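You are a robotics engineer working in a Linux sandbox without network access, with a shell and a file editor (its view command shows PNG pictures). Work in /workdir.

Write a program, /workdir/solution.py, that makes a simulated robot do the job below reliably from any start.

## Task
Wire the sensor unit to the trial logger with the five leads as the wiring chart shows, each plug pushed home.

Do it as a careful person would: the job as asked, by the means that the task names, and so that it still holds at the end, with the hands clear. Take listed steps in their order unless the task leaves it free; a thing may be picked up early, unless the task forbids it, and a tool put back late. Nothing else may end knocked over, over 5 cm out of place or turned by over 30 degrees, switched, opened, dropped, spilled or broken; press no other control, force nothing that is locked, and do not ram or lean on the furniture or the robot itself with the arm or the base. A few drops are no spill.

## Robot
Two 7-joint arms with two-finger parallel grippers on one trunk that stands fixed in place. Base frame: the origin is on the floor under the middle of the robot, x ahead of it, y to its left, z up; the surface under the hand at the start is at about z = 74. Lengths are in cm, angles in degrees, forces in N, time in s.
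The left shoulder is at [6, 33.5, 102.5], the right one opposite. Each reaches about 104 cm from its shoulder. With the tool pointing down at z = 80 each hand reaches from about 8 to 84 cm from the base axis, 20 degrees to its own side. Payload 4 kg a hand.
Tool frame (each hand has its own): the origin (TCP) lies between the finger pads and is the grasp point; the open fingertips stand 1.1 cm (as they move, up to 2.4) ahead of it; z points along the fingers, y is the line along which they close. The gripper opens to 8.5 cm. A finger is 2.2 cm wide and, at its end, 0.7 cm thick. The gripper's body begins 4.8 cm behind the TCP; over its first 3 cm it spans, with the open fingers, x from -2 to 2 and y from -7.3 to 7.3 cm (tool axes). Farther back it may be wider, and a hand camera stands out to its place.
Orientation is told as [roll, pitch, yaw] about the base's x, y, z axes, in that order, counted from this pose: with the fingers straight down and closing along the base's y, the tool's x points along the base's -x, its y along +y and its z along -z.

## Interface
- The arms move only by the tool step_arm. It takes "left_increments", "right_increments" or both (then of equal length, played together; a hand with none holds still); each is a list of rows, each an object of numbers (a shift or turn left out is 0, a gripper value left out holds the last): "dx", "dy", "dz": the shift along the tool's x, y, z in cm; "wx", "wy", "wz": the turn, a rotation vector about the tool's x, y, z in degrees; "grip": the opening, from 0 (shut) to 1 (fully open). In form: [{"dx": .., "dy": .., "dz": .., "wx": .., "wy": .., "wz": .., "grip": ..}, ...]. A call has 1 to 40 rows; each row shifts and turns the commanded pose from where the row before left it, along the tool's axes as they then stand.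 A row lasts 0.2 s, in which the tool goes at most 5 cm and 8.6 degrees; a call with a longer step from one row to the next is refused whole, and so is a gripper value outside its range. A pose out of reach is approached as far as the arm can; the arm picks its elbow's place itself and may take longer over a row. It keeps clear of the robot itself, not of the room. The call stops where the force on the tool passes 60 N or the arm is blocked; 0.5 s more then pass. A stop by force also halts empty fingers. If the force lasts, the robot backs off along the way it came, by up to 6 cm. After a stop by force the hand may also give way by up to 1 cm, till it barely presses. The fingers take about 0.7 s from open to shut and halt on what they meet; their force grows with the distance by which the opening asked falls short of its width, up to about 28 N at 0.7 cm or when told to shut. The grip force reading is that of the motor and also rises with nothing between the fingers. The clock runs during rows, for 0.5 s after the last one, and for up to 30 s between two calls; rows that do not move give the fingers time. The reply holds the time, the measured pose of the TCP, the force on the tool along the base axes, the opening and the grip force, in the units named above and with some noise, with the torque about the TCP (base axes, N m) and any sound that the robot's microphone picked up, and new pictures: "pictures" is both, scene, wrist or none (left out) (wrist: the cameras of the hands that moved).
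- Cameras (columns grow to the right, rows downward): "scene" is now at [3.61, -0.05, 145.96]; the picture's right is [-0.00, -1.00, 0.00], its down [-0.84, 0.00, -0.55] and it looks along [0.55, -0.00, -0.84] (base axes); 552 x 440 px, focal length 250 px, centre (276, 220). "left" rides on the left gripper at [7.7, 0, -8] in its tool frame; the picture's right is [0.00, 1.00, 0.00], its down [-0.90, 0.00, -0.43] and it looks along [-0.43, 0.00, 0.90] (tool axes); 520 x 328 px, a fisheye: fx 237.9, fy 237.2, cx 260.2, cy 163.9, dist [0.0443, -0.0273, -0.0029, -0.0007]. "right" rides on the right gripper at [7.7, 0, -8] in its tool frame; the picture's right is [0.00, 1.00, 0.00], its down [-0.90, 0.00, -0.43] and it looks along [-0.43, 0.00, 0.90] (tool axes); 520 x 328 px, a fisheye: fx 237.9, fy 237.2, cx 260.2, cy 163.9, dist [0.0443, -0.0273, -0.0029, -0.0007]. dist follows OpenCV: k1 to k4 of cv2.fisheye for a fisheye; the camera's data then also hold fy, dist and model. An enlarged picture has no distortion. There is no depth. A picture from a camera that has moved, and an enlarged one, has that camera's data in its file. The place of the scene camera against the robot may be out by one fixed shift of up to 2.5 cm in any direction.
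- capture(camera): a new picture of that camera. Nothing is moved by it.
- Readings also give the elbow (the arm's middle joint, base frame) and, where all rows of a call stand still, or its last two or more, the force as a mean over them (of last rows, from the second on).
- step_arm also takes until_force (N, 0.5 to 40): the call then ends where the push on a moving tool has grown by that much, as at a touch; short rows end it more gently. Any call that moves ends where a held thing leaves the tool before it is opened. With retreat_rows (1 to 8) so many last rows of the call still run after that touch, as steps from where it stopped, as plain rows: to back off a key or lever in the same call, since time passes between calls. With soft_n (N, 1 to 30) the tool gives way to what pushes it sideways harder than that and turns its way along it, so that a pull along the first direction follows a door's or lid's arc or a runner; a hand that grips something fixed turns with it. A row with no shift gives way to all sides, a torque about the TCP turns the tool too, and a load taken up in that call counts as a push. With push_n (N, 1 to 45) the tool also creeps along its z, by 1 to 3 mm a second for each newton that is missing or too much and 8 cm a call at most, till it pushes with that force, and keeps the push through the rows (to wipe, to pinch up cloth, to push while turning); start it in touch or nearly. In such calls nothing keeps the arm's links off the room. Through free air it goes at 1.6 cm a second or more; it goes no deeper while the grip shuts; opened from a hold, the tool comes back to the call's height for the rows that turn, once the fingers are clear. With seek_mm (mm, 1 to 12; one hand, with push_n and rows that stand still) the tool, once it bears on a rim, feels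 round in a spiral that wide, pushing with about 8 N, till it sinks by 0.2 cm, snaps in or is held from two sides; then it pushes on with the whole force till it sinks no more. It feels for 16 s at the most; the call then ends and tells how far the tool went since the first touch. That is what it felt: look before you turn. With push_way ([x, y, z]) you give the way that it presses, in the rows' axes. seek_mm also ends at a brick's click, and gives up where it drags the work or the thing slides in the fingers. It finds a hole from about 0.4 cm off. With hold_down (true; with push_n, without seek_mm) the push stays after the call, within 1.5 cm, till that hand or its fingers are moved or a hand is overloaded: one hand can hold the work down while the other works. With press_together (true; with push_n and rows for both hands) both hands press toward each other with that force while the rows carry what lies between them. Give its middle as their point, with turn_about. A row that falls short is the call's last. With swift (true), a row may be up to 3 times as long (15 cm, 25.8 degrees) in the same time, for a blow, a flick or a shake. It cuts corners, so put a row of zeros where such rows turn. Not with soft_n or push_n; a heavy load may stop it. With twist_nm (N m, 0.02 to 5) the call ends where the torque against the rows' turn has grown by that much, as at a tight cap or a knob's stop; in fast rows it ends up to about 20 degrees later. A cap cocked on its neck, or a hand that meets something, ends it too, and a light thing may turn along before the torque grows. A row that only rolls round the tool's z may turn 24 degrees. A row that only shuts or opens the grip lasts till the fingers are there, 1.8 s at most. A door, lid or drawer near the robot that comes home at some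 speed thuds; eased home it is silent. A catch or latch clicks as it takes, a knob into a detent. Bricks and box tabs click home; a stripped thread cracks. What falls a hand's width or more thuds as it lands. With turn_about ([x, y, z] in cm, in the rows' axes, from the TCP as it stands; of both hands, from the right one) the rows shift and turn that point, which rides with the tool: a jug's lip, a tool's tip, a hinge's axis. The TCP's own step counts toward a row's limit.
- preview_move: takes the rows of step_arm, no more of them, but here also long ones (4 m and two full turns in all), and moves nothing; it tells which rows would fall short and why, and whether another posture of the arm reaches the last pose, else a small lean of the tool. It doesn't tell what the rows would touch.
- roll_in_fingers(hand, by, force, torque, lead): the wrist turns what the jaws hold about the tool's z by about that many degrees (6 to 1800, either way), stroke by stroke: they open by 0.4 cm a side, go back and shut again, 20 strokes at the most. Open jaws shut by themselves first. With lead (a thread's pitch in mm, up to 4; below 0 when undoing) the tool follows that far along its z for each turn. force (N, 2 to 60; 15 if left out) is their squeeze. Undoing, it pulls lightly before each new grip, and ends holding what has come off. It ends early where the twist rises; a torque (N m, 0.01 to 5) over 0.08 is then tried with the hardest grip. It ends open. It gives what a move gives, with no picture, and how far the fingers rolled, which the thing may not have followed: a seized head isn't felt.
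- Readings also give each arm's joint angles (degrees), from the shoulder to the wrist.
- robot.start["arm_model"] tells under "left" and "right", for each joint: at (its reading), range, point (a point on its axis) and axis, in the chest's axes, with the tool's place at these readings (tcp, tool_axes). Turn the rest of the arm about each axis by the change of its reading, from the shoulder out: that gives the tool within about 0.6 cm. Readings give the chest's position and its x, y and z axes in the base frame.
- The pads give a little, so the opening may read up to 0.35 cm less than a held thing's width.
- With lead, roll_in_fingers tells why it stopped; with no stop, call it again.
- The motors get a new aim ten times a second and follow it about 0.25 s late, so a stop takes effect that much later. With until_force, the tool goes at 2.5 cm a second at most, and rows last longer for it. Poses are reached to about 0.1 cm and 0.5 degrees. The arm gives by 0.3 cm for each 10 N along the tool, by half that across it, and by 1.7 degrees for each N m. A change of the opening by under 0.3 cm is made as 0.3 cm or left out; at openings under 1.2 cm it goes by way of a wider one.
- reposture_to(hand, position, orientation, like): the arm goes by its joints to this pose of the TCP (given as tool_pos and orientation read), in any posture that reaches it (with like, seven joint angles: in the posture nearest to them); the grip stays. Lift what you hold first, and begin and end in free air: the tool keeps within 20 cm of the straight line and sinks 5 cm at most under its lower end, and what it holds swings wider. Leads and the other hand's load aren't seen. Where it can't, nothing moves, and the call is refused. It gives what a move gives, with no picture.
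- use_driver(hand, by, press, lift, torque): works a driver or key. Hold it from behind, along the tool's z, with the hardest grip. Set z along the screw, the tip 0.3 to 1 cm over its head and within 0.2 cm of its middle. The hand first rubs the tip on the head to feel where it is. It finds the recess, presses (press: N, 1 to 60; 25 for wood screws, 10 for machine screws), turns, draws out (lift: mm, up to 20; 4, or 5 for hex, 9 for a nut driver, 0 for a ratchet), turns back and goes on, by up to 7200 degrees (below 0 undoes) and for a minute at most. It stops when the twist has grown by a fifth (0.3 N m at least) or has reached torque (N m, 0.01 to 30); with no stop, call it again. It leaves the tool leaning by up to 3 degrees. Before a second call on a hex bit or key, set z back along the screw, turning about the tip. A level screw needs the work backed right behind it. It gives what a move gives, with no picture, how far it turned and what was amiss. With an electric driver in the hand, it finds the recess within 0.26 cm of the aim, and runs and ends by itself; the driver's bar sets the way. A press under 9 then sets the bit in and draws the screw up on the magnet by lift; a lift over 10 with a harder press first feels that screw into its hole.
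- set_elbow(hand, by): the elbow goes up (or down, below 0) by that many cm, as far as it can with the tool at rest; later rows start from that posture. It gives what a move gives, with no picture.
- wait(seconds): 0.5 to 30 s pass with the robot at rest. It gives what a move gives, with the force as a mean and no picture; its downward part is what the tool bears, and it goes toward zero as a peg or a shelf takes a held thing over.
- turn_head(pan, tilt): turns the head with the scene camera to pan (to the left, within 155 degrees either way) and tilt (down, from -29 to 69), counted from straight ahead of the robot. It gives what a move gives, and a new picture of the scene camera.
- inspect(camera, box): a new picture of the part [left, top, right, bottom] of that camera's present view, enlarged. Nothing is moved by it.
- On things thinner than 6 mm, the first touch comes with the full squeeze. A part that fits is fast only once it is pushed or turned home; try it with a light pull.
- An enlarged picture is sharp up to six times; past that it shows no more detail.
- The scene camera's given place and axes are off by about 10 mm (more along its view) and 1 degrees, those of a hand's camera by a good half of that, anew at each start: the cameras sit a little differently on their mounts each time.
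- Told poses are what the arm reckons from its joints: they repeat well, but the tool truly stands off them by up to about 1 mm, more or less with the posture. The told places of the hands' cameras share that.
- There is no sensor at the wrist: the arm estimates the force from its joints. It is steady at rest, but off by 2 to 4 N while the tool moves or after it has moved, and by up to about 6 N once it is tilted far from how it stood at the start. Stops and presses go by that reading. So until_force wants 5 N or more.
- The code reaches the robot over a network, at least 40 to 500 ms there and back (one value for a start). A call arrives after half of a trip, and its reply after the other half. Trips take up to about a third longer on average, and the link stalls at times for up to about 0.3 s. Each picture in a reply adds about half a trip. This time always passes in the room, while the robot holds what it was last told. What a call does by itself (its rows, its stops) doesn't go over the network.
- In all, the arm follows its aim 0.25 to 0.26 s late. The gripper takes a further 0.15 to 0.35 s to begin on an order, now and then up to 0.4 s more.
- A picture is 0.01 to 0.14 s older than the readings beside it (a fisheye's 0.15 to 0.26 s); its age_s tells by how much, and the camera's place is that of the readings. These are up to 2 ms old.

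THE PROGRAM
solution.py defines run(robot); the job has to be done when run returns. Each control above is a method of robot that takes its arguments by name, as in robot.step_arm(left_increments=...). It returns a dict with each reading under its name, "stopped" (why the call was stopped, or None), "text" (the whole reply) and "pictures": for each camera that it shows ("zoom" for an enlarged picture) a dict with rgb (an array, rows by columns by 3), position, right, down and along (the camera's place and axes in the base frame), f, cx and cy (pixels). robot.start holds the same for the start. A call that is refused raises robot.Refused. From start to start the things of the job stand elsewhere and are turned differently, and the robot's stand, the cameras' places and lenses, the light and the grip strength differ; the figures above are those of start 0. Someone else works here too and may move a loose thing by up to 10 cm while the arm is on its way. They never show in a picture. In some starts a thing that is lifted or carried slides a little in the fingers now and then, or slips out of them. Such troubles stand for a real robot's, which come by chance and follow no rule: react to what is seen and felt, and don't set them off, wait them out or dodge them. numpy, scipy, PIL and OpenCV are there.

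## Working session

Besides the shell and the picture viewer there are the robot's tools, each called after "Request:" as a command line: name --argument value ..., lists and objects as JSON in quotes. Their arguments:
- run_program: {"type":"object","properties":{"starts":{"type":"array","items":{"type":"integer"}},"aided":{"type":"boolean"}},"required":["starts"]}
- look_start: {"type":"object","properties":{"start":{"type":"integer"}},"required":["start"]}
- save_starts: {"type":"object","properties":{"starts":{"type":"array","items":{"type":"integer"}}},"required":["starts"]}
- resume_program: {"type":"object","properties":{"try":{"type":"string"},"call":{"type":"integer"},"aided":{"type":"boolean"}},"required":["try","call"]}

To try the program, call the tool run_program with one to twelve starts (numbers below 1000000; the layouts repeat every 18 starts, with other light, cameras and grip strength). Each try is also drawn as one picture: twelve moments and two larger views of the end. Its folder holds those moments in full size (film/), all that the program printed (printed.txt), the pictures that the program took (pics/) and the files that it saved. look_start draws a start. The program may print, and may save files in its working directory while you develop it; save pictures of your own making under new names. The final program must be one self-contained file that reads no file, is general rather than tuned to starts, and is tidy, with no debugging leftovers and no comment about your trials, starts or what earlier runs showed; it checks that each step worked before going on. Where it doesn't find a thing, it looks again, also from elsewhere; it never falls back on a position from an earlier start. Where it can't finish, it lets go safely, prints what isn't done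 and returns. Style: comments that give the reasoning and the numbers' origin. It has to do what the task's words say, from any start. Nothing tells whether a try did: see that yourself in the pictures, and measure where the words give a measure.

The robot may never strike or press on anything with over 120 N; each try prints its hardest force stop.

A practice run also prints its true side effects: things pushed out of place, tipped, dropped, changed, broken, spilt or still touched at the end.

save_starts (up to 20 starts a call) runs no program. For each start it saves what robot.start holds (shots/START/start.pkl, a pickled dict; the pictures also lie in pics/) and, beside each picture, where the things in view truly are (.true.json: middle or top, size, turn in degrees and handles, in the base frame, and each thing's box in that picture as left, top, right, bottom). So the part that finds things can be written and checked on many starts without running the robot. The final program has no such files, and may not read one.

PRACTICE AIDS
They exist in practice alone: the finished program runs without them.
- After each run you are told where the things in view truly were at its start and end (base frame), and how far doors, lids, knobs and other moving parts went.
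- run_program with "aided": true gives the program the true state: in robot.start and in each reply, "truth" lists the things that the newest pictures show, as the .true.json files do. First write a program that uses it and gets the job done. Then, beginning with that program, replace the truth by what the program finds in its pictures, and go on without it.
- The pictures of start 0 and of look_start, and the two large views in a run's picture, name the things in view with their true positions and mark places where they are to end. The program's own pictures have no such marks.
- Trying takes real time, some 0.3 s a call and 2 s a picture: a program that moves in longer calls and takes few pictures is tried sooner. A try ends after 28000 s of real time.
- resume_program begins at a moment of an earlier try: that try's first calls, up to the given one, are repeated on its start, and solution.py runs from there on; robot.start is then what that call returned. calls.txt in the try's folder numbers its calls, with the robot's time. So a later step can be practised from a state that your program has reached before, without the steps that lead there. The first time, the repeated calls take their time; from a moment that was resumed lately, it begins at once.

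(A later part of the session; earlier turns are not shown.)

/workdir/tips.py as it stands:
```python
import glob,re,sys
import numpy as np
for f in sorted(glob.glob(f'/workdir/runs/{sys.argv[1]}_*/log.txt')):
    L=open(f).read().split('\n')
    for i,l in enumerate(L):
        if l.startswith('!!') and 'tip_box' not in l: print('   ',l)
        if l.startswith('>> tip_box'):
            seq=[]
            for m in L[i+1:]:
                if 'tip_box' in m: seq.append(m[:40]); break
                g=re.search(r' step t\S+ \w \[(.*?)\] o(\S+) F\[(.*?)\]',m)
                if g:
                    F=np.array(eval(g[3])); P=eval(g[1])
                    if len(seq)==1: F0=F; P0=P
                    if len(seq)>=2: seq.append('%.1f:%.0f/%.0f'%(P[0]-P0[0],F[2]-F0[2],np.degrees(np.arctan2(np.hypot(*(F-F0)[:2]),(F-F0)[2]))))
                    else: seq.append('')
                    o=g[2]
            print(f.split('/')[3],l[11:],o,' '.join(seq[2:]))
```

```bash
cd /workdir && cat src/p8_hands.py
```

```text
# ---------------------------------------------------------------------------
# What the hands do
# ---------------------------------------------------------------------------
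class Hands(Bench):
    # --- Taking a plug -------------------------------------------------------------------------
    def sight_plug(self, arm, plug):
        """The plug's exact pose, from the hand over it."""
        picture = arm.picture()
        table = self.table_from([picture], Plan(plug.middle, 0, (9, 9), 0.08))
        near = [found for found in table.plugs(plug.colour, 0.6)
                if level_distance(found.middle, plug.middle) < 2.5 and found.axis @ plug.axis > 0.9]
        if not near:
            raise Trouble(f"the {plug.colour} plug is no longer there")
        across = np.cross(UP, near[0].axis)
        plug, seen = fit_plug([picture], near[0], [0.25 * near[0].axis, 0.2 * across, 0.04 * UP], [4 * UP, across])
        if seen < 0.5:
            raise Trouble(f"the {plug.colour} plug does not lie flat")
        return Plug(plug.colour, plug.middle, plug.axis * [1, 1, 0])

    def take(self, arm, route, held, plug):
        """Closes the fingers on a plug, and returns the pose in which they did."""
        high, over, _ = way_down(pose_holding(held, plug))
        arm.swing(route, high)
        arm.go(over, opening=5.5)
        grasp = pose_holding(held, self.sight_plug(arm, plug))
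        arm.grip(opening_for(held))
        arm.go(shifted(grasp, 5 * UP))
        arm.move(grasp, stride=1.0, until_force=12)
        if arm.pose[2] > grasp[2] + 0.45:
            raise Trouble("the fingers came down on something")
        arm.grip(0)
        self.check_grip(arm, held)
        return grasp

    @staticmethod
    def check_grip(arm, held):
        """A cord that is caught along with the barrel shows, too: it adds 0.36 cm."""
        if abs(arm.read("width") - width_of(held)) > 0.22:
            raise Trouble(f"the {held.colour} plug is not in the fingers")

    def measure_hold(self, arm, held, picture, doubt):
        """The held plug in the tool frame. The pads let it turn and slide only in their own plane.
        The camera lies in that plane, where a turn hardly shows but for the tip: so a turn counts
        only if it fits clearly better than none and is larger than `doubt` degrees. After a knock
        a turn is to be expected; `doubt` is then None, and it counts in any case."""
        self.check_grip(arm, held)
        plug, pad = arm.in_room(held), arm.axes[:, 1]
        up = np.cross(pad, plug.axis)
        (slid, seen_slid), (turned, seen_turned) = (
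            fit_plug([picture], plug, [along * plug.axis, lift * up, 0.15 * pad], [tilt * pad, 1.5 * up], PIVOT)
            for along, lift, tilt in ((0.35, 0.01, 1.0), (0.6, 0.15, 10.0)))
        if max(seen_slid, seen_turned) < 0.6:
            raise Trouble(f"the {held.colour} plug sits askew in the fingers")
        has_turned = doubt is None or (seen_turned > seen_slid + 0.06
                                       and (abs(turned.axis @ up) > np.radians(doubt) or seen_slid < 0.7))
        return arm.in_tool(turned if has_turned else slid)

    @staticmethod
    def lay_down(arm, route, grasp):
        arm.swing(route, way_down(grasp)[0])
        arm.move(shifted(grasp, 0.3 * UP), stride=1.0, until_force=12)

    # --- Plugging in ---------------------------------------------------------------------------
    def ways_in(self, arm, held, which):
        """Postures in front of the plug's socket, as (cost, posture, settings for way_in). The hand
        comes square to the row, between its neighbours; it may turn further where none are in.
        Stretched beyond about 85 cm, the arm is too soft to push a plug home."""
        index, socket = self.chart[held.colour][which], self.socket(held.colour, which)
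        stretch = max(0, level_distance(socket, arm.linkage.points[1]) - 84)
        hemmed = any(abs(self.chart[colour][k] - index) == 1 for colour, k in self.plugged if k == which)
        found = []
        for skew, (back, lean) in itertools.product((0, -10, 10) if hemmed else (0, -20, 20), ((9, 0), (7, 20))):
            settings = self.boxes[which].yaw - 90 + skew, back, lean
            postures, cost = arm.linkage.postures(way_in(held, socket, *settings))
            cost = cost + abs(skew) * (0.5 + hemmed) + lean / 5 + 40 * stretch
            found += zip(cost, postures, itertools.repeat(settings))
        return found

    def plan_plugging(self, plug, which, tether, ways, leans=tuple(LEANS)):
        """The best way to bring a plug to its socket, or None. `ways` keeps the ways in between calls."""
        pairs = []
        for arm, lean in itertools.product(self.arms, leans):
            held = leaning_hold(plug.colour, lean)
            grasp = pose_holding(held, plug)
            if self.fits(grasp, opening_for(held)):
                for pick, pick_cost in zip(*arm.linkage.postures(way_down(grasp))):
                    if (arm, lean) not in ways:
                        ways[arm, lean] = self.ways_in(arm, held, which)
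                    for put_cost, put, settings in ways[arm, lean]:
                        strain = LEANS[lean] + pick_cost + put_cost
                        pairs.append((strain + travel_cost(arm.posture, pick) + 2 * travel_cost(pick, put),
                                      strain, arm, held, pick, put, settings))
        plans = []
        for _, strain, arm, held, pick, put, settings in sorted(pairs, key=first)[:12]:
            fetch_cost, fetch = self.route(arm, arm.posture, pick)
            carry_cost, carry = self.route(arm, pick, put, tether)
            if fetch and carry:
                plans.append(Plugging(strain + fetch_cost + 2 * carry_cost, arm, held, fetch, carry, settings))
                if len(plans) == 3:
                    break
        return min(plans, key=first, default=None)

    def enter_socket(self, arm, held, which, turn):
        """From in front of the socket until the pin stands in it. Returns its depth."""
        self.check_grip(arm, held)
        picture = self.sight_box(arm, which)
        # The hole takes the tip from 0.2 cm off. The picture is better than that except along its
        # view, so a miss is felt out that way. Each miss may turn the plug, so it is measured anew.
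        for misses, ahead in enumerate((0, 0, 0.3, -0.3, 0, 0.6, -0.6)):
            arm.go(upright_pose(held, self.socket(held.colour, which) + 1.4 * UP, turn))
            close = arm.picture(CLOSE_UP)
            held = self.measure_hold(arm, held, close, doubt=None if misses else 10)
            self.refine_box(which, [picture, close], arm.mount)
            aim = self.socket(held.colour, which) + ahead * heading(turn)
            arm.go(upright_pose(held, aim + 0.6 * UP, turn))
            # The pin goes in freely for 1 cm and then meets the socket's spring.
            arm.move(upright_pose(held, aim - 1.7 * UP, turn), stride=0.3, until_force=8)
            depth = aim[2] - arm.in_room(held).at(TIP)[2]
            if depth > 0.7:
                return depth
            arm.move(shifted(arm.pose, 1.2 * UP))
        raise Trouble(f"the {held.colour} plug did not find its socket")

    @staticmethod
    def push(arm, distance, turn):
        """Straight down past the spring, which takes about 30 N, and lets go. At that force the
        arm gives by 2 cm and the fingers would run forward by 0.5 cm. It is eased off as if it were at
        its stiffest, 19 N a cm, so that it never pulls. Returns whether the plug was heard to snap home."""
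        arm.move(shifted(arm.pose, -(distance + 2.0) * UP + 0.5 * heading(turn)), stride=1.5)
        snapped = "snap" in arm.reply["text"]
        for _ in range(3):
            force = arm.read("contact_force")[2]
            if force > 8:
                arm.move(shifted(arm.pose, (force - 3) / 19 * (UP - 0.2 * heading(turn))))
        arm.grip(RELEASE_OPENING)
        arm.move(drawn_back(arm.pose, 5), stride=1.5)
        return snapped

    @staticmethod
    def rake(arm, socket, turn, start, end):
        """Draws the fingertips over the box on both sides of a plug, from `start` to `end` cm in
        front of it. That pulls out a cord which is pinched under the barrel."""
        begin, finish = (corner_pose(socket + ahead * heading(turn), turn, arm.pose[4]) for ahead in (start, end))
        arm.go(shifted(begin, 4 * UP), stride=1.5)
        arm.move(begin, stride=0.5, until_force=8)
        arm.move(finish, stride=0.5, until_force=14)
        arm.move(shifted(arm.pose, 4 * UP), stride=1.0)

    def sight_socket(self, arm, colour, which):
        """The rise of a plug that ought to be in its socket, good to 0.05 cm; None if it is hidden."""
        picture, socket = arm.picture(CLOSE_UP), self.socket(colour, which)
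        rise = measure_rise(picture, colour, socket)
        if rise is None and is_free(picture, socket):
            del self.plugged[colour, which]
            raise Trouble(f"the {colour} plug is not in its socket")
        return rise

    def see_home(self, arm, colour, which, turn, snapped):
        """With the hand just drawn back from a plug: measures it, and presses it again until it is
        home. For that the fingers shut round the sleeve and bear on the barrel's shoulder, where
        they cannot slip. A plug that is barely in would cant under that, so it is taken by its barrel.
        One that stands proud by a cord's thickness has a cord under it, behind the pin or before it."""
        socket, rakes = self.socket(colour, which), itertools.cycle(((1.2, -1.5), (-0.5, 2.2), (-1.8, 2.6)))
        lean = arm.pose[4]
        for presses in range(6):
            rise = self.sight_socket(arm, colour, which)
            allowed = 0.14 if snapped or presses else 0.08     # in doubt, one more press does no harm
            self.plugged[colour, which] = snapped if rise is None else rise < allowed
            if self.plugged[colour, which] or presses == 5:
                return
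            rise = 1.0 if rise is None else rise
            if rise < 0.7 and (rise > 0.22 or presses):
                self.rake(arm, socket, turn, *next(rakes))
            if rise > 1.3:
                tip = socket + (rise - PIN_LENGTH) * UP
                arm.go(upright_pose(leaning_hold(colour, lean + 90), tip, turn), stride=1.5)
                arm.grip(0)
                snapped = self.push(arm, rise, turn)
            else:
                arm.go(corner_pose(socket + (BARREL_LENGTH + rise + 0.3) * UP, turn, lean), stride=1.5)
                arm.grip(0.5)
                snapped = self.push(arm, rise + 1.3, turn)

    def leave_socket(self, arm, held, which, settings):
        arm.move(shifted(arm.pose, 2 * UP), way_in(held, self.socket(held.colour, which), *settings)[0])

    def plug_in(self, plug, which, plan):
        _, arm, held, fetch, carry, settings = plan
        grasp = self.take(arm, fetch, held, plug)
        way_back = []
        try:
            arm.go(shifted(grasp, 4 * UP), stride=2.0)
            held = self.measure_hold(arm, held, arm.picture(CLOSE_UP), doubt=0)
            arm.go(way_down(grasp)[0])
            way_back = carry[:-1] + fetch[-1:]
            arm.swing(carry, way_in(held, self.socket(plug.colour, which), *settings)[0])
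            depth = self.enter_socket(arm, held, which, settings[0])
        except Trouble:
            if way_back and self.gap(arm.pose[:3]) < 3:
                self.leave_socket(arm, held, which, settings)
            if arm.read("width") > 0.2:
                self.lay_down(arm, way_back, grasp)
            raise
        self.plugged[plug.colour, which] = False
        try:
            self.see_home(arm, plug.colour, which, settings[0], self.push(arm, PIN_LENGTH - depth, settings[0]))
        finally:
            self.leave_socket(arm, held, which, settings)

    def reach_socket(self, colour, which):
        """Brings an empty hand before a socket; returns the arm, a hold and the settings for way_in."""
        plans = []
        for arm, lean in itertools.product(self.arms, LEANS):
            held = leaning_hold(colour, lean)
            for cost, posture, settings in sorted(self.ways_in(arm, held, which), key=first)[:3]:
                travel, route = self.route(arm, arm.posture, posture)
                plans.append((cost + LEANS[lean] + travel, arm, held, route, settings))
        _, arm, held, route, settings = min(plans, key=first, default=[None] * 5)
        if not route:
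            raise Trouble(f"no arm reaches the {colour} plug's socket")
        arm.grip(RELEASE_OPENING)
        arm.swing(route, way_in(held, self.socket(colour, which), *settings)[0])
        self.sight_box(arm, which)
        return arm, held, settings

    def revisit(self, colour, which):
        arm, held, settings = self.reach_socket(colour, which)
        try:
            arm.go(drawn_back(upright_pose(held, self.socket(colour, which) - PIN_LENGTH * UP, settings[0]), 5))
            self.see_home(arm, colour, which, settings[0], False)
        finally:
            self.leave_socket(arm, held, which, settings)

    def unplug(self, colour, which):
        """Draws a plug out again. Returns the arm, the hold and a pose that sets the plug on the table."""
        arm, held, settings = self.reach_socket(colour, which)
        socket, turn = self.socket(colour, which), settings[0]
        seated = upright_pose(held, socket - PIN_LENGTH * UP, turn)
        try:
            arm.go(drawn_back(seated, 5))
            self.sight_socket(arm, colour, which)
            arm.go(seated, stride=1.5)
            arm.grip(0)
            self.check_grip(arm, held)
            # The spring holds about as hard as the box is heavy, 13 N, so the pull has to be quick.
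            # If the box comes along all the same, it is eased down; the plug may yet pop out meanwhile.
            out = shifted(seated, (PIN_LENGTH + 1.5) * UP)
            arm.move(out, stride=4.9)
            if arm.read("contact_force")[2] < -7:
                arm.move(seated, stride=0.5, until_force=20)
                if "pop" not in arm.reply["text"]:
                    raise Trouble(f"the {colour} plug does not come out")
                arm.move(out)
            del self.plugged[colour, which]
        except Trouble:
            arm.grip(RELEASE_OPENING)
            raise
        finally:
            self.leave_socket(arm, held, which, settings)
        on_table = upright_pose(held, socket + 16 * heading(turn) - BOX_HEIGHT * UP, turn)
        return arm, held, np.r_[on_table[:3], arm.pose[3:]]

    # --- Shifting things on the table ----------------------------------------------------------
    def plan_shift(self, plug, goal, arms, over=None):
        """The best way to move a plug to `goal` as (cost, arm, hold, route), or None. Holds that miss
        the other plugs are preferred, and after each setback the next group of them comes first."""
        def is_clear(held):
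            return self.table.is_clear(hand_at(pose_holding(held, plug), opening_for(held)), plug.colour)

        groups = shifting_holds(plug.colour)
        groups = [list(filter(is_clear, holds)) for holds in groups if any(map(is_clear, holds))] or groups
        start = self.setbacks[plug.colour] % len(groups)
        for holds in groups[start:] + groups[:start]:
            plans = []
            for held in holds:
                grasp = pose_holding(held, plug)
                way = way_down(grasp) + way_across(grasp, pose_holding(held, goal), over)
                if all(self.fits(pose, opening_for(held), 0.05)
                       for a, b in itertools.pairwise(way) for pose in between(a, b, 2, 15)):
                    for arm in arms:
                        cost, route = self.route_to(arm, way + [shifted(way[-1], 11 * UP)])
                        if route:
                            plans.append((cost, arm, held, route))
            if plans:
                return min(plans, key=first)
        return None

    def tip_box(self, arm, which):
        """The box is wider than a hand opens. A fingertip on its rear edge tips it like a book on a
        shelf: 25 N or so, down and backward, raise the front feet. Returns the shift that undoes it."""
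        box = self.boxes[which]
        spot = box.point(-5 * arm.side, BOX_HALF_WIDTH - 0.9)
        touches = [corner_pose(spot, box.yaw - 90, lean) for lean in (-30, -45, -15)]
        _, route, touch = min(((*self.route_to(arm, [shifted(t, 9 * UP), t]), t) for t in touches), key=first)
        if not route:
            raise Trouble(f"the {arm.hand} hand does not reach the box")
        arm.grip(0)
        arm.swing(route, shifted(touch, 9 * UP))
        arm.go(shifted(touch, 0.5 * UP))
        idle, pressed = arm.read("contact_force"), np.zeros(3)
        arm.move(shifted(touch, -0.4 * UP), stride=0.3)
        for _ in range(14):
            # The fingertip would slip at 30 degrees. A stretched arm is stiffer lengthwise than
            # downward, so its force leans more than its way does; it then goes straight down.
            too_flat = elevation_of(arm.read("contact_force") - idle) < 90 - 25
            step = 0.4 * (-UP if too_flat else heading(box.yaw + 90, 22 - 90))
            arm.move(shifted(arm.pose, step), stride=0.2)
            pressed += step
            _, back, up = box.local(arm.pose[:3]) - box.local(touch[:3])
            if up < -0.6 or arm.read("contact_force")[2] > 45:
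                break
            if back > 1.3:                         # the box then leans by about 10 degrees
                return -pressed
        raise Trouble("the box did not tip")

    def shift(self, plug, goal, plan, over, under):
        """Moves a plug, while the other hand tips the box `under` off its cord if need be. It stops
        at 8 N: a cord that has caught on a box would turn it at about that pull."""
        _, arm, held, route = plan
        helper = self.other(arm)
        grasp = self.take(arm, route, held, plug)
        easing = None if under is None else self.tip_box(helper, under)
        arm.move(*way_across(grasp, pose_holding(held, goal), over), stride=1.5, until_force=8)
        arm.move(np.r_[arm.pose[:2], grasp[2] + 0.1, arm.pose[3:]], stride=1.0, until_force=8)
        if easing is not None:
            helper.move(shifted(helper.pose, easing), stride=0.3)

    def lay_out(self, arm, held, places, resort):
        """Lifts a lead by the plug in the fingers till it hangs free, and lays it straight so that
        this plug comes to one of the places. If the lead is caught, the hand goes to `resort`."""
        high = self.middle[0] - 12, (arm.pose[1] + self.middle[1]) / 2, self.height + LEAD_LENGTH + 4
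        arm.move(shifted(arm.pose, 10 * UP), np.r_[high, arm.pose[3:]], until_force=8)     # as far as it reaches
        caught = "force" in (arm.reply["stopped"] or "")
        ways = [way_out(held, place) for place in places]
        _, route, way = min(((*self.route_to(arm, way), way) for way in ways), key=first)
        if caught or not route:
            arm.move(shifted(resort, 10 * UP), until_force=8)
            arm.move(np.r_[arm.pose[:2], resort[2:]], until_force=8)
            raise Trouble(f"the {held.colour} lead could not be laid out anew")
        arm.swing(route, way[0])
        self.check_grip(arm, held)
        arm.move(*way[1:], until_force=8)
```

```bash
cd /workdir && cat src/p9_job.py
```

```text
# ---------------------------------------------------------------------------
# The order of work
# ---------------------------------------------------------------------------
class Job(Hands):
    def __init__(self, robot):
        super().__init__(robot)
        self.attempts = Counter()                  # by (what, colour, ...)
        self.field = None                          # the places at which plugs may be laid

    # --- Finding room for a plug ---------------------------------------------------------------
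    def mark_field(self):
        """The leads lie on the table, so it reaches at least as far as they do."""
        plugs = np.array([plug.middle for colour in COLOURS for plug in self.table.plugs(colour)[:2]] + [self.middle])
        (near, right, _), (_, left, _) = plugs.min(0), plugs.max(0)
        self.field = corners_of(np.arange(near + 3, self.middle[0] - BOX_HALF_WIDTH, 1.5),
                                np.arange(right - 3, left + 3, 1.5), [self.height + BARREL_RADIUS])

    def has_room(self, plug, spare):
        held = leaning_hold(plug.colour, 50.0)
        return self.fits(pose_holding(held, plug), opening_for(held) + 2 * spare)

    def is_crowded(self, plug):
        return self.table.crowding(plug) > 0.08    # cm^2, which is 0.2 cm of a cord

    def hindrance(self, plug, socket):
        """A cost for how a lead's second plug will fare while the first goes to that socket. The cord
        turns it away from the socket and drags it nearer, perhaps against a box."""
        away = (plug.middle - socket) * [1, 1, 0]
        drag = max(0, np.linalg.norm(away) - SLACK_REACH)
        left = Plug(plug.colour, plug.middle - drag * unit(away), unit(away) + (0.3 if drag else 1) * plug.axis)
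        snags = self.gap(np.linspace(plug.middle, left.at(-3), 6)).min() < 2.5
        return drag / 2 + 40 * (not self.has_room(left, 1)) + 100 * snags

    def clear_places(self, colour, anchor, nearest, farthest, cost_of):
        """The best places for a plug, well apart, that leave room for the fingers. The cord comes
        from `anchor`; it is stiff, so it has to stay nearly in line or it would turn the plug back."""
        room, places, kept = self.table.room(colour), [], []
        for middle, bend in itertools.product(self.field, (-24, -12, 0, 12, 24)):
            if nearest < level_distance(middle, anchor) < farthest:
                place = Plug(colour, middle, heading(azimuth_of(middle - anchor) + bend))
                short = np.maximum(0, [3.5, 3.5, 1.5] - self.table.along(room, place.at([-2, 0, 3.5])))
                if short[:2].max() < 1.3 and self.gap(place.at([-2, TIP])).min() > 4:
                    places.append((0.3 * abs(bend) + 6 * short.sum() + cost_of(place), place))
        for cost, place in sorted(places, key=first):
            if cost < np.inf and len(kept) < 14 and all(level_distance(place.at(3), other.at(3)) > 3 for other in kept):
                kept.append(place)
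        return kept

    def lane_ends(self, colour):
        """Places for a plug at both ends of the three emptiest lanes across the table."""
        room, ys = self.table.room(colour), self.middle[1] + np.linspace(-26, 26, 27)
        lanes = [corners_of([x], ys, self.field[0, 2:]) for x in np.unique(self.field[:, 0])]
        lanes.sort(key=lambda lane: -np.minimum(self.table.along(room, lane), 4).mean() - min(self.gap(lane).min(), 12))
        return [Plug(colour, lane[end], lane[end] - lane[-1 - end]) for lane in lanes[:3] for end in (0, -1)]

    def handy_places(self, places, which, anchor):
        """Those of the places from which a plug can well be plugged in; the later ones may be worse."""
        ways = {}
        for rank, place in enumerate(places):
            plan = self.plan_plugging(place, which, anchor, ways, (50.0, 60.0))
            if plan and plan.cost < HANDY - 35 + 6 * rank:
                yield place

    def try_shift(self, plug, places, over=None, under=None):
        """Moves a plug to the first of the places to which a hand can bring it. If the other hand
        has a box to tip, the plug is for the hand on its side of that box, so the arms do not cross."""
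        arms = [arm for arm in self.arms if under is None or arm.side * (plug.middle - self.boxes[under].middle)[1] > 0]
        for place in places:
            plan = self.plan_shift(plug, place, arms, over)
            if plan:
                self.shift(plug, place, plan, over, under)
                return True
        return False

    # --- Things to do with a lead; each returns whether it was possible -------------------------
    def tether(self, lead, which):
        """Where the cord of the plug for that box comes from."""
        other = lead.plugs.get(1 - which)
        return other.middle if other else self.socket(lead.colour, 1 - which) + 5 * UP

    def try_plugging(self, lead, which, plan):
        self.plug_in(lead.plugs[which], which, plan)
        return True

    def try_laying_anew(self, lead, which):
        """Moves a plug to a near place from which it can well be plugged in."""
        plug, anchor, socket = lead.plugs[which], self.tether(lead, which), self.socket(lead.colour, 1 - which)
        both = len(lead.plugs) == 2
        # A cord on the table is not shortened, as it would buckle toward the boxes.
        reach = ((min(level_distance(plug.middle, anchor), LEAD_LENGTH - 2) - 1, LEAD_LENGTH + 3) if both
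                 else (SLACK_REACH - 12, SLACK_REACH + 1))
        # A plug that has sprung back shows that its cord comes round something, such as other
        # plugs. Every second attempt therefore swings it about the sockets that it points from.
        pivot = anchor
        if not both and self.attempts["try_laying_anew", lead.colour, which] % 2 == 0:
            sockets = [box.socket(index) for box in self.boxes for index in range(5)]
            pivot = min(plug.at(-np.arange(10, SLACK_REACH)),
                        key=lambda point: min(level_distance(point, other) for other in sockets))
            reach = level_distance(plug.middle, pivot) + np.array([-5, 2])

        def cost_of(place):
            distance = level_distance(place.middle, plug.middle)
            if not 3 < distance < 30 or not self.has_room(place, 2):
                return np.inf
            # The arms take best what points sideways, and a slack cord would push the plug about.
            askew = abs(abs(azimuth_of(place.axis)) - 90)
            trouble = self.hindrance(place, socket) if both else max(0, 28 - level_distance(place.middle, anchor))
            return distance + askew / 10 + trouble / 2

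        places = self.clear_places(lead.colour, pivot, *reach, cost_of)
        return self.try_shift(plug, self.handy_places(places, which, anchor))

    def try_lifting_over(self, lead, which):
        """Lifts a begun lead off whatever its cord lies round, and lays it out to the other side. The
        hand passes over the other cords' arches and in front of the box, with a third of the cord slack."""
        plug, anchor = lead.plugs[which], self.tether(lead, which)
        side = np.sign(plug.middle[1] - anchor[1])

        def cost_of(place):
            return abs(azimuth_of(place.axis) + 120 * side) / 5 if self.has_room(place, 2) else np.inf

        places = self.clear_places(lead.colour, anchor, SLACK_REACH - 5, SLACK_REACH + 1, cost_of)
        return self.try_shift(plug, self.handy_places(places, which, anchor), over=anchor + [-11, 0, 25])

    def try_freeing(self, lead, which):
        """Swings a cord out from under a box by one of its plugs, and draws it straight."""
        plug, anchor = lead.plugs[which], self.tether(lead, which)

        def cost_of(place):
            clearance = self.boxes[lead.under].distance(np.linspace(anchor, place.middle, 25)).min()
            return level_distance(place.middle, plug.middle) + 10 * max(0, 2.5 - clearance)

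        places = self.clear_places(lead.colour, anchor, LEAD_LENGTH - 2, LEAD_LENGTH + 5, cost_of)
        return self.try_shift(plug, places, under=lead.under)

    def try_searching(self, _):
        self.look_closer()
        return True

    def try_laying_out(self, lead, which):
        """Starts afresh with a lead whose other plug has got where it cannot be seen or taken."""
        colour, plug = lead.colour, lead.plugs.get(which)
        if plug:
            plan = self.plan_shift(plug, plug, self.arms)
            if not plan:
                return False
            _, arm, held, route = plan
            resort = self.take(arm, route, held, plug)
        else:
            arm, held, resort = self.unplug(colour, which)
        self.lay_out(arm, held, self.lane_ends(colour), resort)
        self.attempts = Counter({key: count for key, count in self.attempts.items()
                                 if key[1] != colour or key[0] == "try_laying_out"})
        del self.setbacks[colour]
        return True

    # --- What comes next -----------------------------------------------------------------------
    def sight_lead(self, colour):
        """A cord under a box is freed while the boxes are still bare, and a begun lead is finished.
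        Then those on top go first, so that none is dragged along, and of these the one nearest the
        robot, which makes room for laying the others anew."""
        free = [which for which in (0, 1) if (colour, which) not in self.plugged]
        leftward = self.boxes[0].middle - self.boxes[1].middle
        plugs = sorted(self.loose_plugs(colour)[:len(free)], key=lambda plug: -plug.middle @ leftward)
        lateness, under = 0 if len(free) == 1 else 600, None
        if len(plugs) == 2:
            cord = self.table.trace(*plugs)
            # The feet stand a little way in from the walls. A cord that was behind one may still hug
            # it unseen, so it has to show clear of the box. One that was free cannot get behind one.
            if self.pinned.get(colour, True):
                under = self.table.box_over(cord, 0.8 if colour in self.pinned else -0.8)
                self.pinned[colour] = under is not None
            lateness = (-200 if under is not None
                        else 100 + 200 * self.table.is_covered(colour, cord) - self.gap(cord).mean())
        attempts = sum(count for (_, other, *_), count in self.attempts.items() if other == colour)
        lateness += 40 * self.setbacks[colour] + 80 * max(0, attempts - 9)
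        return Lead(lateness, colour, dict(zip(free, plugs)), under)

    def fresh_starts(self, lead):
        """The last resort for a lead, in the form of `options`."""
        begun = [which for colour, which in self.plugged if colour == lead.colour]
        return [(10, self.try_laying_out, (which,)) for which in begun or lead.plugs]

    def options(self, lead):
        """What might be done with a lead, as (cost, action, its arguments after the lead). Each earlier
        attempt at an action adds 30 to its cost."""
        colour, plugs, options = lead.colour, lead.plugs, []
        if lead.under is not None:
            return [(-self.boxes[lead.under].local(plug.middle)[1], self.try_freeing, (which,))
                    for which, plug in plugs.items()]
        if any(which not in plugs and (colour, which) not in self.plugged for which in (0, 1)):
            return [(0, self.try_searching, ())] + self.fresh_starts(lead)
        for which, plug in plugs.items():
            other = plugs.get(1 - which)
            awkward = self.is_crowded(plug) or not self.has_room(plug, 0)
            hindrance = self.hindrance(plug, self.socket(colour, 1 - which)) if other else 0
            options.append((38 - 8 * awkward - hindrance / 20, self.try_laying_anew, (which,)))
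            if not other:                          # after laying it anew has failed twice
                options.append((88, self.try_lifting_over, (which,)))
            plan = self.plan_plugging(plug, which, self.tether(lead, which), {})
            if plan:
                cost = (plan.cost / 20 + 70 * (plan.cost > HANDY) + 120 * self.is_crowded(plug)
                        + (self.hindrance(other, self.socket(colour, which)) if other else 0))
                options.append((cost, self.try_plugging, (which, plan)))
        return options

    def advance(self, lead, options):
        """Does the best of the options that is possible and has not been tried five times."""
        left = []
        for cost, action, arguments in options:
            key = action.__name__, lead.colour, *arguments[:1]
            if self.attempts[key] < 5:
                left.append((cost + 30 * self.attempts[key], key, action, arguments))
        self.glimpsed = []                         # whatever is done now may move them
        for _, key, action, arguments in sorted(left, key=first):
            self.attempts[key] += 1
            try:
                if action(lead, *arguments):
                    return True
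            except Trouble:
                self.setbacks[lead.colour] += 1
                raise
            self.attempts[key] -= 1
        return False

    def recheck(self):
        """Later work may have tugged at a plug. The head measures them all to about 0.2 cm, and a hand
        goes to see one that is in doubt. Returns whether there was such a one."""
        for which, box in enumerate(self.boxes):
            picture = self.head.enlarge(box.corners(2))
            for colour in [colour for colour, k in self.plugged if k == which]:
                rise = measure_rise(picture, colour, self.socket(colour, which))
                allowed = 1 if self.plugged[colour, which] else 3
                doubtful = rise is None or abs(rise) > 0.22 or not self.plugged[colour, which]
                if doubtful and self.attempts["revisit", colour, which] < allowed:
                    self.attempts["revisit", colour, which] += 1
                    self.revisit(colour, which)
                    return True
        return False

    def step(self):
        """Does one thing; returns False when nothing is left that can be done."""
        leads = [self.sight_lead(colour) for colour in COLOURS if not {(colour, 0), (colour, 1)} <= set(self.plugged)]
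        return any(self.advance(lead, choices(lead)) for choices in (self.options, self.fresh_starts)
                   for lead in sorted(leads, key=first)) or self.recheck()

    def withdraw(self):
        """Lets go, and takes both arms out of the head's view. The one nearer the robot goes first,
        and gets a second turn in case the other was in its way."""
        for arm in 2 * sorted(self.arms, key=lambda arm: arm.pose[0]):
            if arm.read("finger_force") > 2:
                arm.grip(arm.read("width") + 1.2)
            if not arm.is_at(arm.rest_pose):
                self.rest(arm)

    def attempt(self, action, *arguments):
        """The action's result, or None if it went wrong. Either way the hands end up clear."""
        try:
            return action(*arguments)
        except (Trouble, self.robot.Refused) as trouble:
            print(f"Setback: {trouble}.")
            return None
        finally:
            self.withdraw()

    def work(self):
        for arm in self.arms:                      # out to the side at the height at which they start
            arm.move(np.r_[arm.rest_pose[0] - 6, arm.side * 45, arm.pose[2:]])
        self.withdraw()
        # The head's picture spans 83 degrees: from the top of the chart to the table's near edge.
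        for pan, tilt in ((0, 52), (0, 52), (8, 47), (-8, 56)):
            if self.chart is None:
                self.attempt(self.survey, pan, tilt)
        if self.chart is None:
            return
        self.mark_field()
        most = 0
        while self.attempt(self.step) is not False:
            if len(self.plugged) > most:           # the cords now lie otherwise, so what failed may work
                most = len(self.plugged)
                self.attempts.clear()
                self.setbacks.clear()
            self.look()

    def report(self):
        if self.chart is None:
            print("Not done: the boxes and the wiring chart could not be made out, so no lead is in.")
            return
        for colour, (which, name) in itertools.product(COLOURS, enumerate(("sensor unit", "trial logger"))):
            if not self.plugged.get((colour, which)):
                state = "home in" if (colour, which) in self.plugged else "in"
                print(f"Not done: the {colour} lead is not {state} the {name}.")


def run(robot):
    job = Job(robot)
    try:
        job.work()
    finally:
        job.report()
```

```bash
cd /workdir && python3 tips.py 053 | cut -c1-220; grep -n "BOX_HALF_WIDTH *=\|BOX_HEIGHT *=\|def corner_pose" -A6 src/p*.py | head -60
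```

```text
053_start385530 [right 0] -31.4,-0.2 0.1:4/29 0.2:9/36 0.3:13/30 0.3:18/33 0.4:24/33 0.5:28/33 0.8:29/29 1.3:32/19 1.8:30/11   = tip_box [-1.2,0.0,2.97]
053_start385530 [left 0] -16.6,-0.2 0.0:6/23 0.1:12/26 0.1:18/26 0.3:22/25 0.5:27/24 0.8:32/21 1.2:34/14 1.6:34/7   = tip_box [-1.05,0.0,2.6]
053_start441582 [right 0] -31.8,-0.4 0.0:4/46 0.1:9/42 0.1:14/41 0.4:14/30 0.6:20/29 0.8:24/26 0.9:28/24 1.2:29/18 1.8:29/9   = tip_box [-1.2,-0.0,2.97]
src/p1_base.py:31:BOX_HALF_LENGTH, BOX_HALF_WIDTH, BOX_HEIGHT = 11.0, 5.0, 4.8
src/p1_base.py-32-PITCH, RING_RADIUS, HOLE_RADIUS = 4.0, 1.02, 0.4
src/p1_base.py-33-BARREL_RADIUS, BARREL_LENGTH = 0.7, 3.2
src/p1_base.py-34-PIN_RADIUS, PIN_LENGTH, TIP_RADIUS = 0.3, 3.0, 0.15
src/p1_base.py-35-SLEEVE_RADIUS, SLEEVE_LENGTH = 0.4, 1.0   # the black cone between barrel and cord
src/p1_base.py-36-CORD_RADIUS, CORD_LENGTH = 0.18, 43.0
src/p1_base.py-37-COLOURS = ("red", "blue", "yellow", "green", "white")
--
src/p7_bench.py:59:def corner_pose(place, turn, lean):
src/p7_bench.py-60-    """The pose that brings the fingertips' corner on the camera's side to that place."""
src/p7_bench.py-61-    return pose_with([FINGER_HALF_WIDTH, 0, FINGER_END], place, turn, lean)
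src/p7_bench.py-62-
src/p7_bench.py-63-
src/p7_bench.py-64-def drawn_back(pose, distance):
src/p7_bench.py-65-    return shifted(pose, -distance * tool_axes(*pose[3:])[:, 2])
```

```bash
cd /workdir && python3 tips.py 054 | cut -c1-200; for f in runs/05[12]_*/printed.txt; do if [ -s $f ]; then echo $f; cat $f; fi; done
```

```text
054_start385530 [right 0] -32.1,-0.3 -0.0:6/14 0.1:10/18 0.2:14/19 0.3:20/25 0.3:24/29 0.4:29/29 0.5:31/29 0.6:35/27 1.0:34/20 1.8:-1/130 !! tip_box the box did not tip
    !! shift the box did not tip
    !! try_freeing the box did not tip
054_start385530 [left 0] -17.1,0.2 0.1:6/21 0.1:11/25 0.2:16/28 0.2:22/26 0.3:28/26 0.3:34/25 0.5:38/21 1.1:39/10 1.6:40/5   = tip_box [-0.6,-0.0,3.08]
054_start385530 [right 0] -32.0,0.1 0.0:6/10 0.2:10/16 0.2:15/22 0.3:18/27 0.4:22/25 0.4:26/27 0.4:30/26 0.5:33/25 0.7:37/19 1.3:1/71   = tip_box [-0.6,-0.0,3.48]
054_start385530 [left 0] -15.8,-0.1 0.1:6/19 0.1:12/19 0.2:17/23 0.2:22/24 0.4:27/23 0.8:30/18 1.3:32/11   = tip_box [-0.9,0.01,2.23]
054_start385530 [right 0] -32.0,-0.9 0.0:4/36 0.1:8/28 0.1:12/28 0.1:17/26 0.1:22/26 0.1:25/24 0.2:29/26 0.2:32/26 0.2:36/27 0.3:39/24 0.9:-1/102 1.0:1/74 1.1:3/49 !! tip_box the box did not tip
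    !! shift the box did not tip
    !! try_freeing the box did not tip
054_start500001 [left 1] -31.7,3.5 0.0:5/23 0.0:10/8 0.1:15/17 0.2:20/19 0.3:24/22 0.3:29/26 0.3:33/25 0.4:37/26 0.8:41/17 1.4:40/8   = tip_box [-0.9,-0.05,3.43]
054_start500001 [right 1] -16.7,3.1 0.0:5/7 0.2:9/7 0.2:15/19 0.4:22/21 0.5:27/20 0.6:33/21 1.2:34/14 1.9:36/5   = tip_box [-1.05,-0.06,2.6]
054_start500001 [right 1] -17.1,3.1 0.0:4/19 0.0:12/27 0.0:16/25 0.0:23/24 0.1:29/26 0.1:36/25 0.3:41/22 1.0:41/13 1.6:42/3   = tip_box [-0.6,-0.03,3.08]
054_start500010 [right 0] -32.0,0.0 0.1:5/29 0.1:8/22 0.2:13/27 0.2:16/27 0.2:22/27 0.2:26/28 0.2:31/29 0.3:35/29 0.3:38/28 0.6:40/24 1.2:-1/116 !! tip_box the box did not tip
    !! shift the box did not tip
    !! try_freeing the box did not tip
054_start500010 [left 0] -16.9,1.1 0.1:6/17 0.1:12/26 0.1:17/27 0.2:24/24 0.3:30/27 0.4:34/24 0.7:38/18 1.3:37/10 1.9:38/1   = tip_box [-0.75,-0.01,3.05]
054_start500010 [right 0] -32.4,0.2 0.1:4/27 0.2:8/15 0.2:13/27 0.2:17/28 0.2:22/27 0.2:26/28 0.2:30/28 0.2:34/26 0.2:37/26 0.4:41/24 1.1:-1/110 1.2:1/71 1.3:4/34 !! tip_box the box did not tip
    !! shift the box did not tip
    !! try_freeing the box did not tip
054_start500010 [left 0] -16.7,0.5 -0.0:5/9 0.0:12/24 0.1:18/25 0.1:23/26 0.2:28/25 0.2:34/24 0.8:35/16 1.4:37/8   = tip_box [-0.75,-0.01,2.65]
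054_start500010 [right 0] -31.6,0.2 0.0:4/24 0.2:7/10 0.2:11/25 0.2:16/25 0.4:20/26 0.4:24/28 0.5:28/24 0.6:31/25 1.0:32/18 1.5:-2/141 !! tip_box the box did not tip
    !! shift the box did not tip
    !! try_freeing the box did not tip
054_start500010 [left 0] -16.4,0.6 0.1:6/21 0.1:13/10 0.1:18/18 0.2:25/23 0.4:29/20 0.9:31/13 1.4:32/4   = tip_box [-0.9,-0.01,2.23]
054_start500010 [right 0] -32.0,-0.5 0.1:4/12 0.3:7/17 0.3:11/26 0.3:16/22 0.4:19/26 0.5:23/26 0.5:27/26 0.5:31/23 1.1:31/16 1.6:31/8   = tip_box [-0.75,-0.01,3.45]
054_start500012 [left 0] -16.7,1.7 -0.1:6/15 -0.1:11/23 0.1:17/24 0.1:24/29 0.1:28/28 0.1:34/26 0.4:39/22 1.0:38/13 1.7:39/4   = tip_box [-0.75,-0.02,3.05]
054_start500012 [right 0] -31.5,1.4 0.0:5/44 0.0:10/33 0.0:15/25 0.1:19/30 0.1:24/31 0.1:29/30 0.1:33/32 0.1:38/31 0.1:40/27 0.2:45/23 !! tip_box the box did not tip
    !! shift the box did not tip
    !! try_freeing the box did not tip
054_start500012 [left 0] -15.6,1.6 0.1:6/28 0.1:12/23 0.1:18/27 0.1:24/26 0.1:30/26 0.1:35/25 0.2:42/25 0.6:44/22 !! tip_box the box did not tip
    !! shift the box did not tip
    !! try_freeing the box did not tip
054_start500012 [right 0] -31.9,0.7 0.1:6/6 0.1:10/20 0.2:14/25 0.2:19/31 0.3:23/31 0.3:28/30 0.4:32/30 0.4:36/28 0.7:39/21 1.4:-1/107   = tip_box [-0.6,-0.02,3.48]
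054_start500012 [left 1] -16.6,-1.9 0.0:6/17 0.1:11/24 0.2:15/25 0.3:20/29 0.3:25/30 0.3:29/28 0.5:32/25 1.0:33/17 1.5:34/11   = tip_box [-0.75,0.02,3.05]
054_start501009 [left 1] -31.0,3.5 0.1:4/13 0.1:9/18 0.2:14/27 0.2:18/28 0.2:22/26 0.2:27/27 0.2:34/27 0.2:37/27 0.2:42/27 0.3:46/26 !! tip_box the box did not tip
    !! shift the box did not tip
    !! try_freeing the box did not tip
054_start501009 [right 1] -17.3,3.3 0.1:4/16 0.1:11/25 0.1:18/27 0.1:24/25 0.1:30/25 0.1:35/27 0.2:42/26 1.0:42/12 1.7:42/6   = tip_box [-0.6,-0.04,3.08]
054_start501009 [left 1] -31.3,3.6 0.0:4/28 0.0:8/22 0.0:14/29 0.1:18/31 0.1:23/26 0.1:28/27 0.1:32/25 0.1:38/28 0.1:42/27 0.2:45/26 !! tip_box the box did not tip
    !! shift the box did not tip
    !! try_freeing the box did not tip
054_start501009 [right 1] -17.3,3.5 0.1:6/31 0.1:12/26 0.1:19/23 0.2:24/26 0.2:30/24 0.2:37/26 0.5:43/19 1.3:43/9 1.9:42/5   = tip_box [-0.6,-0.04,3.08]
054_start501009 [left 1] -31.4,3.9 0.1:6/16 0.2:10/26 0.2:16/25 0.2:19/27 0.3:25/27 0.3:30/27 0.3:34/26 0.3:39/25 0.3:43/26 0.3:46/25 !! tip_box the box did not tip
    !! shift the box did not tip
    !! try_freeing the box did not tip
054_start501009 [right 1] -16.1,3.4 -0.1:6/20 -0.0:13/22 0.0:18/26 0.0:25/25 0.2:31/24 0.4:37/23 0.8:41/17 1.2:42/11   = tip_box [-0.9,-0.05,2.63]
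054_start501009 [left 1] -31.0,3.7 0.1:4/18 0.2:11/24 0.2:14/24 0.3:19/29 0.3:23/28 0.3:28/28 0.3:32/26 0.3:37/26 0.4:42/26 0.4:46/25 !! tip_box the box did not tip
    !! shift the box did not tip
    !! try_freeing the box did not tip
054_start501018 [right 0] -31.9,-0.6 0.0:5/39 0.0:8/30 0.0:14/31 0.0:18/31 0.0:23/31 0.0:26/31 0.0:31/30 0.0:36/30 0.0:39/29 0.1:43/26 0.6:-1/123 0.6:5/40 0.6:10/20 0.7:14/25 0.7:17/26 !! tip_box the 
    !! shift the box did not tip
    !! try_freeing the box did not tip
054_start501018 [left 0] -17.0,0.3 0.0:4/27 0.1:10/25 0.1:15/26 0.1:20/22 0.1:26/26 0.2:31/25 0.6:36/19 0.9:36/14 1.6:35/4   = tip_box [-0.75,-0.0,3.05]
054_start501018 [right 0] -31.4,0.0 0.1:5/15 0.2:10/13 0.3:13/26 0.4:17/18 0.5:21/21 0.6:24/21 0.8:27/23 1.1:30/19 1.5:32/12   = tip_box [-1.05,-0.01,3.0]
054_start501020 [left 0] -17.0,1.2 0.0:7/10 0.0:13/22 0.0:20/27 0.0:26/27 0.0:32/26 0.1:37/24 0.7:38/18 1.3:38/8   = tip_box [-0.6,-0.01,2.68]
054_start501020 [right 1] -16.5,-2.2 0.1:6/32 0.1:12/26 0.1:18/25 0.1:23/25 0.1:28/24 0.2:34/25 0.9:35/15 1.4:34/5   = tip_box [-0.6,0.02,2.68]
054_start501020 [left 1] -16.8,-1.5 0.1:6/17 0.2:9/14 0.3:16/28 0.3:20/26 0.3:25/26 0.3:30/26 0.3:33/25 0.5:37/23 1.1:39/15 1.8:-0/108   = tip_box [-0.6,0.02,3.48]
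054_start501020 [right 1] -16.8,-2.2 0.1:6/25 0.1:12/32 0.1:17/29 0.1:23/27 0.3:27/25 0.6:29/18 1.2:29/12 1.6:31/8   = tip_box [-0.6,0.02,2.68]
054_start502017 [left 1] -32.0,3.8 0.2:5/7 0.2:10/24 0.2:14/29 0.3:19/28 0.3:24/28 0.3:28/28 0.3:33/26 0.3:38/24 0.3:43/28 0.9:43/23 1.8:-0/107   = tip_box [-0.6,-0.03,3.88]
054_start502017 [right 0] -15.0,2.2 0.0:-0/125 !! tip_box the right arm did not get whe
    !! shift the right arm did not get where it was sent
    !! try_freeing the right arm did not get where it was sent
054_start502017 [left 1] -17.0,-20.2 0.0:6/17 0.1:13/24 0.2:16/28 0.2:19/27 0.2:22/27 0.2:28/26 0.3:33/27 0.4:38/23 0.8:37/17 1.4:0/87   = tip_box [-0.56,0.21,3.48]
054_start502017 [right 0] -15.2,1.6 0.0:0/90 !! tip_box the right arm did not get whe
    !! shift the right arm did not get where it was sent
    !! try_freeing the right arm did not get where it was sent
054_start502017 [right 0] -14.7,1.4 0.0:0/90 !! tip_box the right arm did not get whe
    !! shift the right arm did not get where it was sent
    !! try_freeing the right arm did not get where it was sent
054_start502017 [left 0] -14.9,1.0 0.0:7/21 0.0:13/27 0.0:18/27 0.1:25/28 0.1:29/27 0.1:35/28 0.1:40/27 0.1:46/25 !! tip_box the box did not tip
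    !! shift the box did not tip
    !! try_freeing the box did not tip
054_start502017 [right 0] -14.8,1.8 -0.0:0/0 !! tip_box the right arm did not get whe
    !! shift the right arm did not get where it was sent
    !! try_freeing the right arm did not get where it was sent
054_start502026 [right 0] -32.3,-0.2 0.1:3/8 0.2:7/25 0.3:12/26 0.4:16/26 0.4:20/27 0.4:24/26 0.4:29/27 0.4:32/26 0.4:36/26 0.7:39/21 1.3:-0/106 !! tip_box the box did not tip
    !! shift the box did not tip
    !! try_freeing the box did not tip
054_start502026 [left 0] -17.0,-0.2 0.0:4/9 0.0:11/29 0.0:16/22 0.1:22/28 0.1:28/26 0.1:33/25 0.5:36/21 1.0:39/13 1.5:39/7   = tip_box [-0.75,0.0,3.05]
054_start502026 [right 0] -31.9,-0.7 0.2:4/10 0.3:7/15 0.4:11/24 0.5:15/23 0.6:20/26 0.6:24/27 0.7:28/28 0.8:32/25 1.3:32/18 1.6:32/11   = tip_box [-0.9,0.0,3.43]
054_start502028 [left 0] -17.0,1.6 0.2:5/24 0.2:12/28 0.2:18/27 0.2:22/27 0.3:28/28 0.3:34/27 0.3:40/24 1.0:43/15 1.8:43/5   = tip_box [-0.45,-0.01,3.11]
054_start502028 [right 1] -15.3,-1.6 0.1:4/32 0.2:9/26 0.2:15/25 0.2:21/26 0.2:27/26 0.2:33/26 0.2:39/25 0.3:44/24 !! tip_box the box did not tip
    !! shift the box did not tip
    !! try_freeing the box did not tip
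054_start502028 [left 1] -16.3,-1.6 0.2:7/20 0.3:12/20 0.3:17/30 0.3:22/29 0.3:27/28 0.3:32/28 0.3:37/28 0.5:41/26 0.7:45/21 1.5:43/12   = tip_box [-0.45,0.02,3.51]
054_start503034 [right 0] -31.9,0.1 -0.1:4/14 0.0:8/21 0.2:11/25 0.3:15/27 0.3:19/25 0.3:24/29 0.3:28/29 0.5:31/26 0.7:35/20 1.4:0/72   = tip_box [-0.75,-0.01,3.45]
054_start503034 [left 0] -17.0,0.9 -0.1:5/20 -0.0:11/28 -0.0:16/26 -0.0:22/25 0.1:26/25 0.1:32/26 0.4:36/18 1.1:36/6 1.4:39/2   = tip_box [-0.6,-0.01,3.08]
054_start504006 [right 0] -31.8,-1.0 0.0:6/22 0.1:11/23 0.2:15/25 0.3:18/26 0.4:22/26 0.4:26/25 0.5:30/25 0.5:34/24 1.2:34/15 1.6:-2/143 !! tip_box the box did not tip
    !! shift the box did not tip
    !! try_freeing the box did not tip
054_start504006 [left 0] -16.6,-0.2 -0.1:7/19 -0.1:14/25 -0.0:19/24 -0.0:24/27 -0.0:29/26 0.1:35/23 0.7:36/15 1.2:37/7   = tip_box [-0.6,0.0,2.68]
054_start504006 [right 0] -32.0,-0.9 0.1:5/14 0.1:9/11 0.2:14/22 0.4:18/24 0.5:21/24 0.6:26/26 0.8:28/20 1.1:29/14 1.7:29/3   = tip_box [-1.05,0.01,3.0]
runs/052_start385530/printed.txt
Setback: the box did not tip.
Setback: the box did not tip.
Setback: the box did not tip.
Setback: the box did not tip.
runs/052_start475222/printed.txt
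Setback: the fingers came down on something.
```

```bash
cd /workdir && grep -n "tip_box" runs/054_start502017/log.txt | head; awk '/>> tip_box \[right 0\]/{c++} c==1{print; n++} n>16{exit}' runs/054_start502017/log.txt | cut -c1-260; grep -n "def go\b" -A28 src/p5_arm.py
```

```text
90:>> tip_box [left 1]
106:  = tip_box [-0.6,-0.03,3.88]
148:>> tip_box [right 0]
159:!! tip_box the right arm did not get where it was sent
198:>> tip_box [left 1]
213:  = tip_box [-0.56,0.21,3.48]
255:>> tip_box [right 0]
266:!! tip_box the right arm did not get where it was sent
305:>> tip_box [right 0]
316:!! tip_box the right arm did not get where it was sent
>> tip_box [right 0]
   #92 step t188.7 r [42.0,-53.99,102.02] o27.8,64.8 F[-2.4,0.2,-1.9] w0.0/31.7 q[-43,27,-49,93,-136,-87,50] stops so far: 1
   REFUSED reposture_to it found no way there; nothing moved
   #93 repo t192.0 r [62.36,-31.04,96.43] o2.9,32.1 F[-1.2,-1.2,-0.1] w0.0/31.9 q[-11,42,-40,72,-140,-78,1] stops so far: 1
   REFUSED reposture_to it found no way there; nothing moved
   #94 repo t194.1 r [67.29,-15.23,93.46] o-8.2,17.1 F[-1.2,-1.7,-1.1] w0.0/31.9 q[5,49,-36,61,-141,-73,-24] stops so far: 1
   REFUSED reposture_to it found no way there; nothing moved
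   #95 repo t195.9 r [67.94,-3.77,91.39] o-13.1,6.6 F[-0.6,-2.6,-0.8] w0.0/32.7 q[16,54,-33,54,-142,-70,-40] stops so far: 1
   REFUSED reposture_to it found no way there; nothing moved
   #96 step t198.4 r [67.62,0.83,90.59] o-15.0,2.2 F[0.1,-2.1,0.1] w0.0/31.6 q[20,55,-32,52,-142,-68,-47] right hand out of reach, approached as far as the arm can: row 9 (row 9: the arm would meet the other arm; short by 0.6 cm and 1.0 degrees) | stops so far
   #97 step t199.2 r [67.62,0.81,90.6] o-15.0,2.2 F[-0.1,-1.9,-0.1] w0.0/32.6 q[20,55,-32,52,-142,-68,-47] right hand out of reach, approached as far as the arm can: row 1 (row 1: the arm would meet the other arm; short by 1.3 cm and 1.0 degrees) | stops so fa
!! tip_box the right arm did not get where it was sent
!! shift the right arm did not get where it was sent
!! try_freeing the right arm did not get where it was sent
   #98 step t200.4 l [55.06,7.36,77.2] o0.1,-162.8 F[0.4,-0.7,1.7] w4.42/0.5 q[6,58,-42,82,-137,-57,104] stops so far: 1
>> rest [left]
   #99 step t201.2 l [55.06,7.36,77.2] o0.1,-162.8 F[0.5,-0.9,1.8] w4.42/0.4 q[6,58,-42,82,-137,-57,104] left hand out of reach, approached as far as the arm can: row 1 (row 1: the arm would meet the other arm; short by 3.6 cm and 0.0 degrees) | stops so far: 
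187:    def go(self, *way, **options):
188-        """A move through free air, which has to arrive."""
189-        if self.move(*way, **options) or not self.is_at(way[-1]):
190-            raise Trouble(f"the {self.hand} arm did not get where it was sent")
191-
192-    def reposture(self, place, axes, posture):
193-        """Returns whether the robot found a way."""
194-        angles = Rotation.from_matrix(axes * [-1, 1, -1]).as_euler("xyz", degrees=True)
195-        with suppress(self.robot.Refused):
196-            self.reply = self.robot.reposture_to(hand=self.hand, position=place.tolist(),
197-                                                 orientation=angles.tolist(), like=posture.tolist())
198-            return True
199-        return False
200-
201-    def swing(self, postures, pose):
202-        """A long move by the joints, through the postures to the pose. It goes in legs on which the
203-        tool keeps near a straight line, as the robot would otherwise make detours of its own. A
204-        leg that the robot refuses is halved, or else gone by rows."""
205-        for posture in postures:
206-            path = np.linspace(self.posture, posture, 13)
207-            places, axes, _, _ = self.linkage.forward(path)
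208-            if posture is postures[-1]:
209-                places[-1], axes[-1] = pose[:3], tool_axes(*pose[3:])
210-            here = 0
211-            while here < 12:
212-                far = max(k for k in range(here + 1, 13)
213-                          if distance_to_segment(places[here:k + 1], places[here], places[k]).max() < 12
214-                          and places[here:k + 1, 2].min() > places[[here, k], 2].min() - 3)
215-                for goal in sorted({far, (here + far + 1) // 2}, reverse=True):
```

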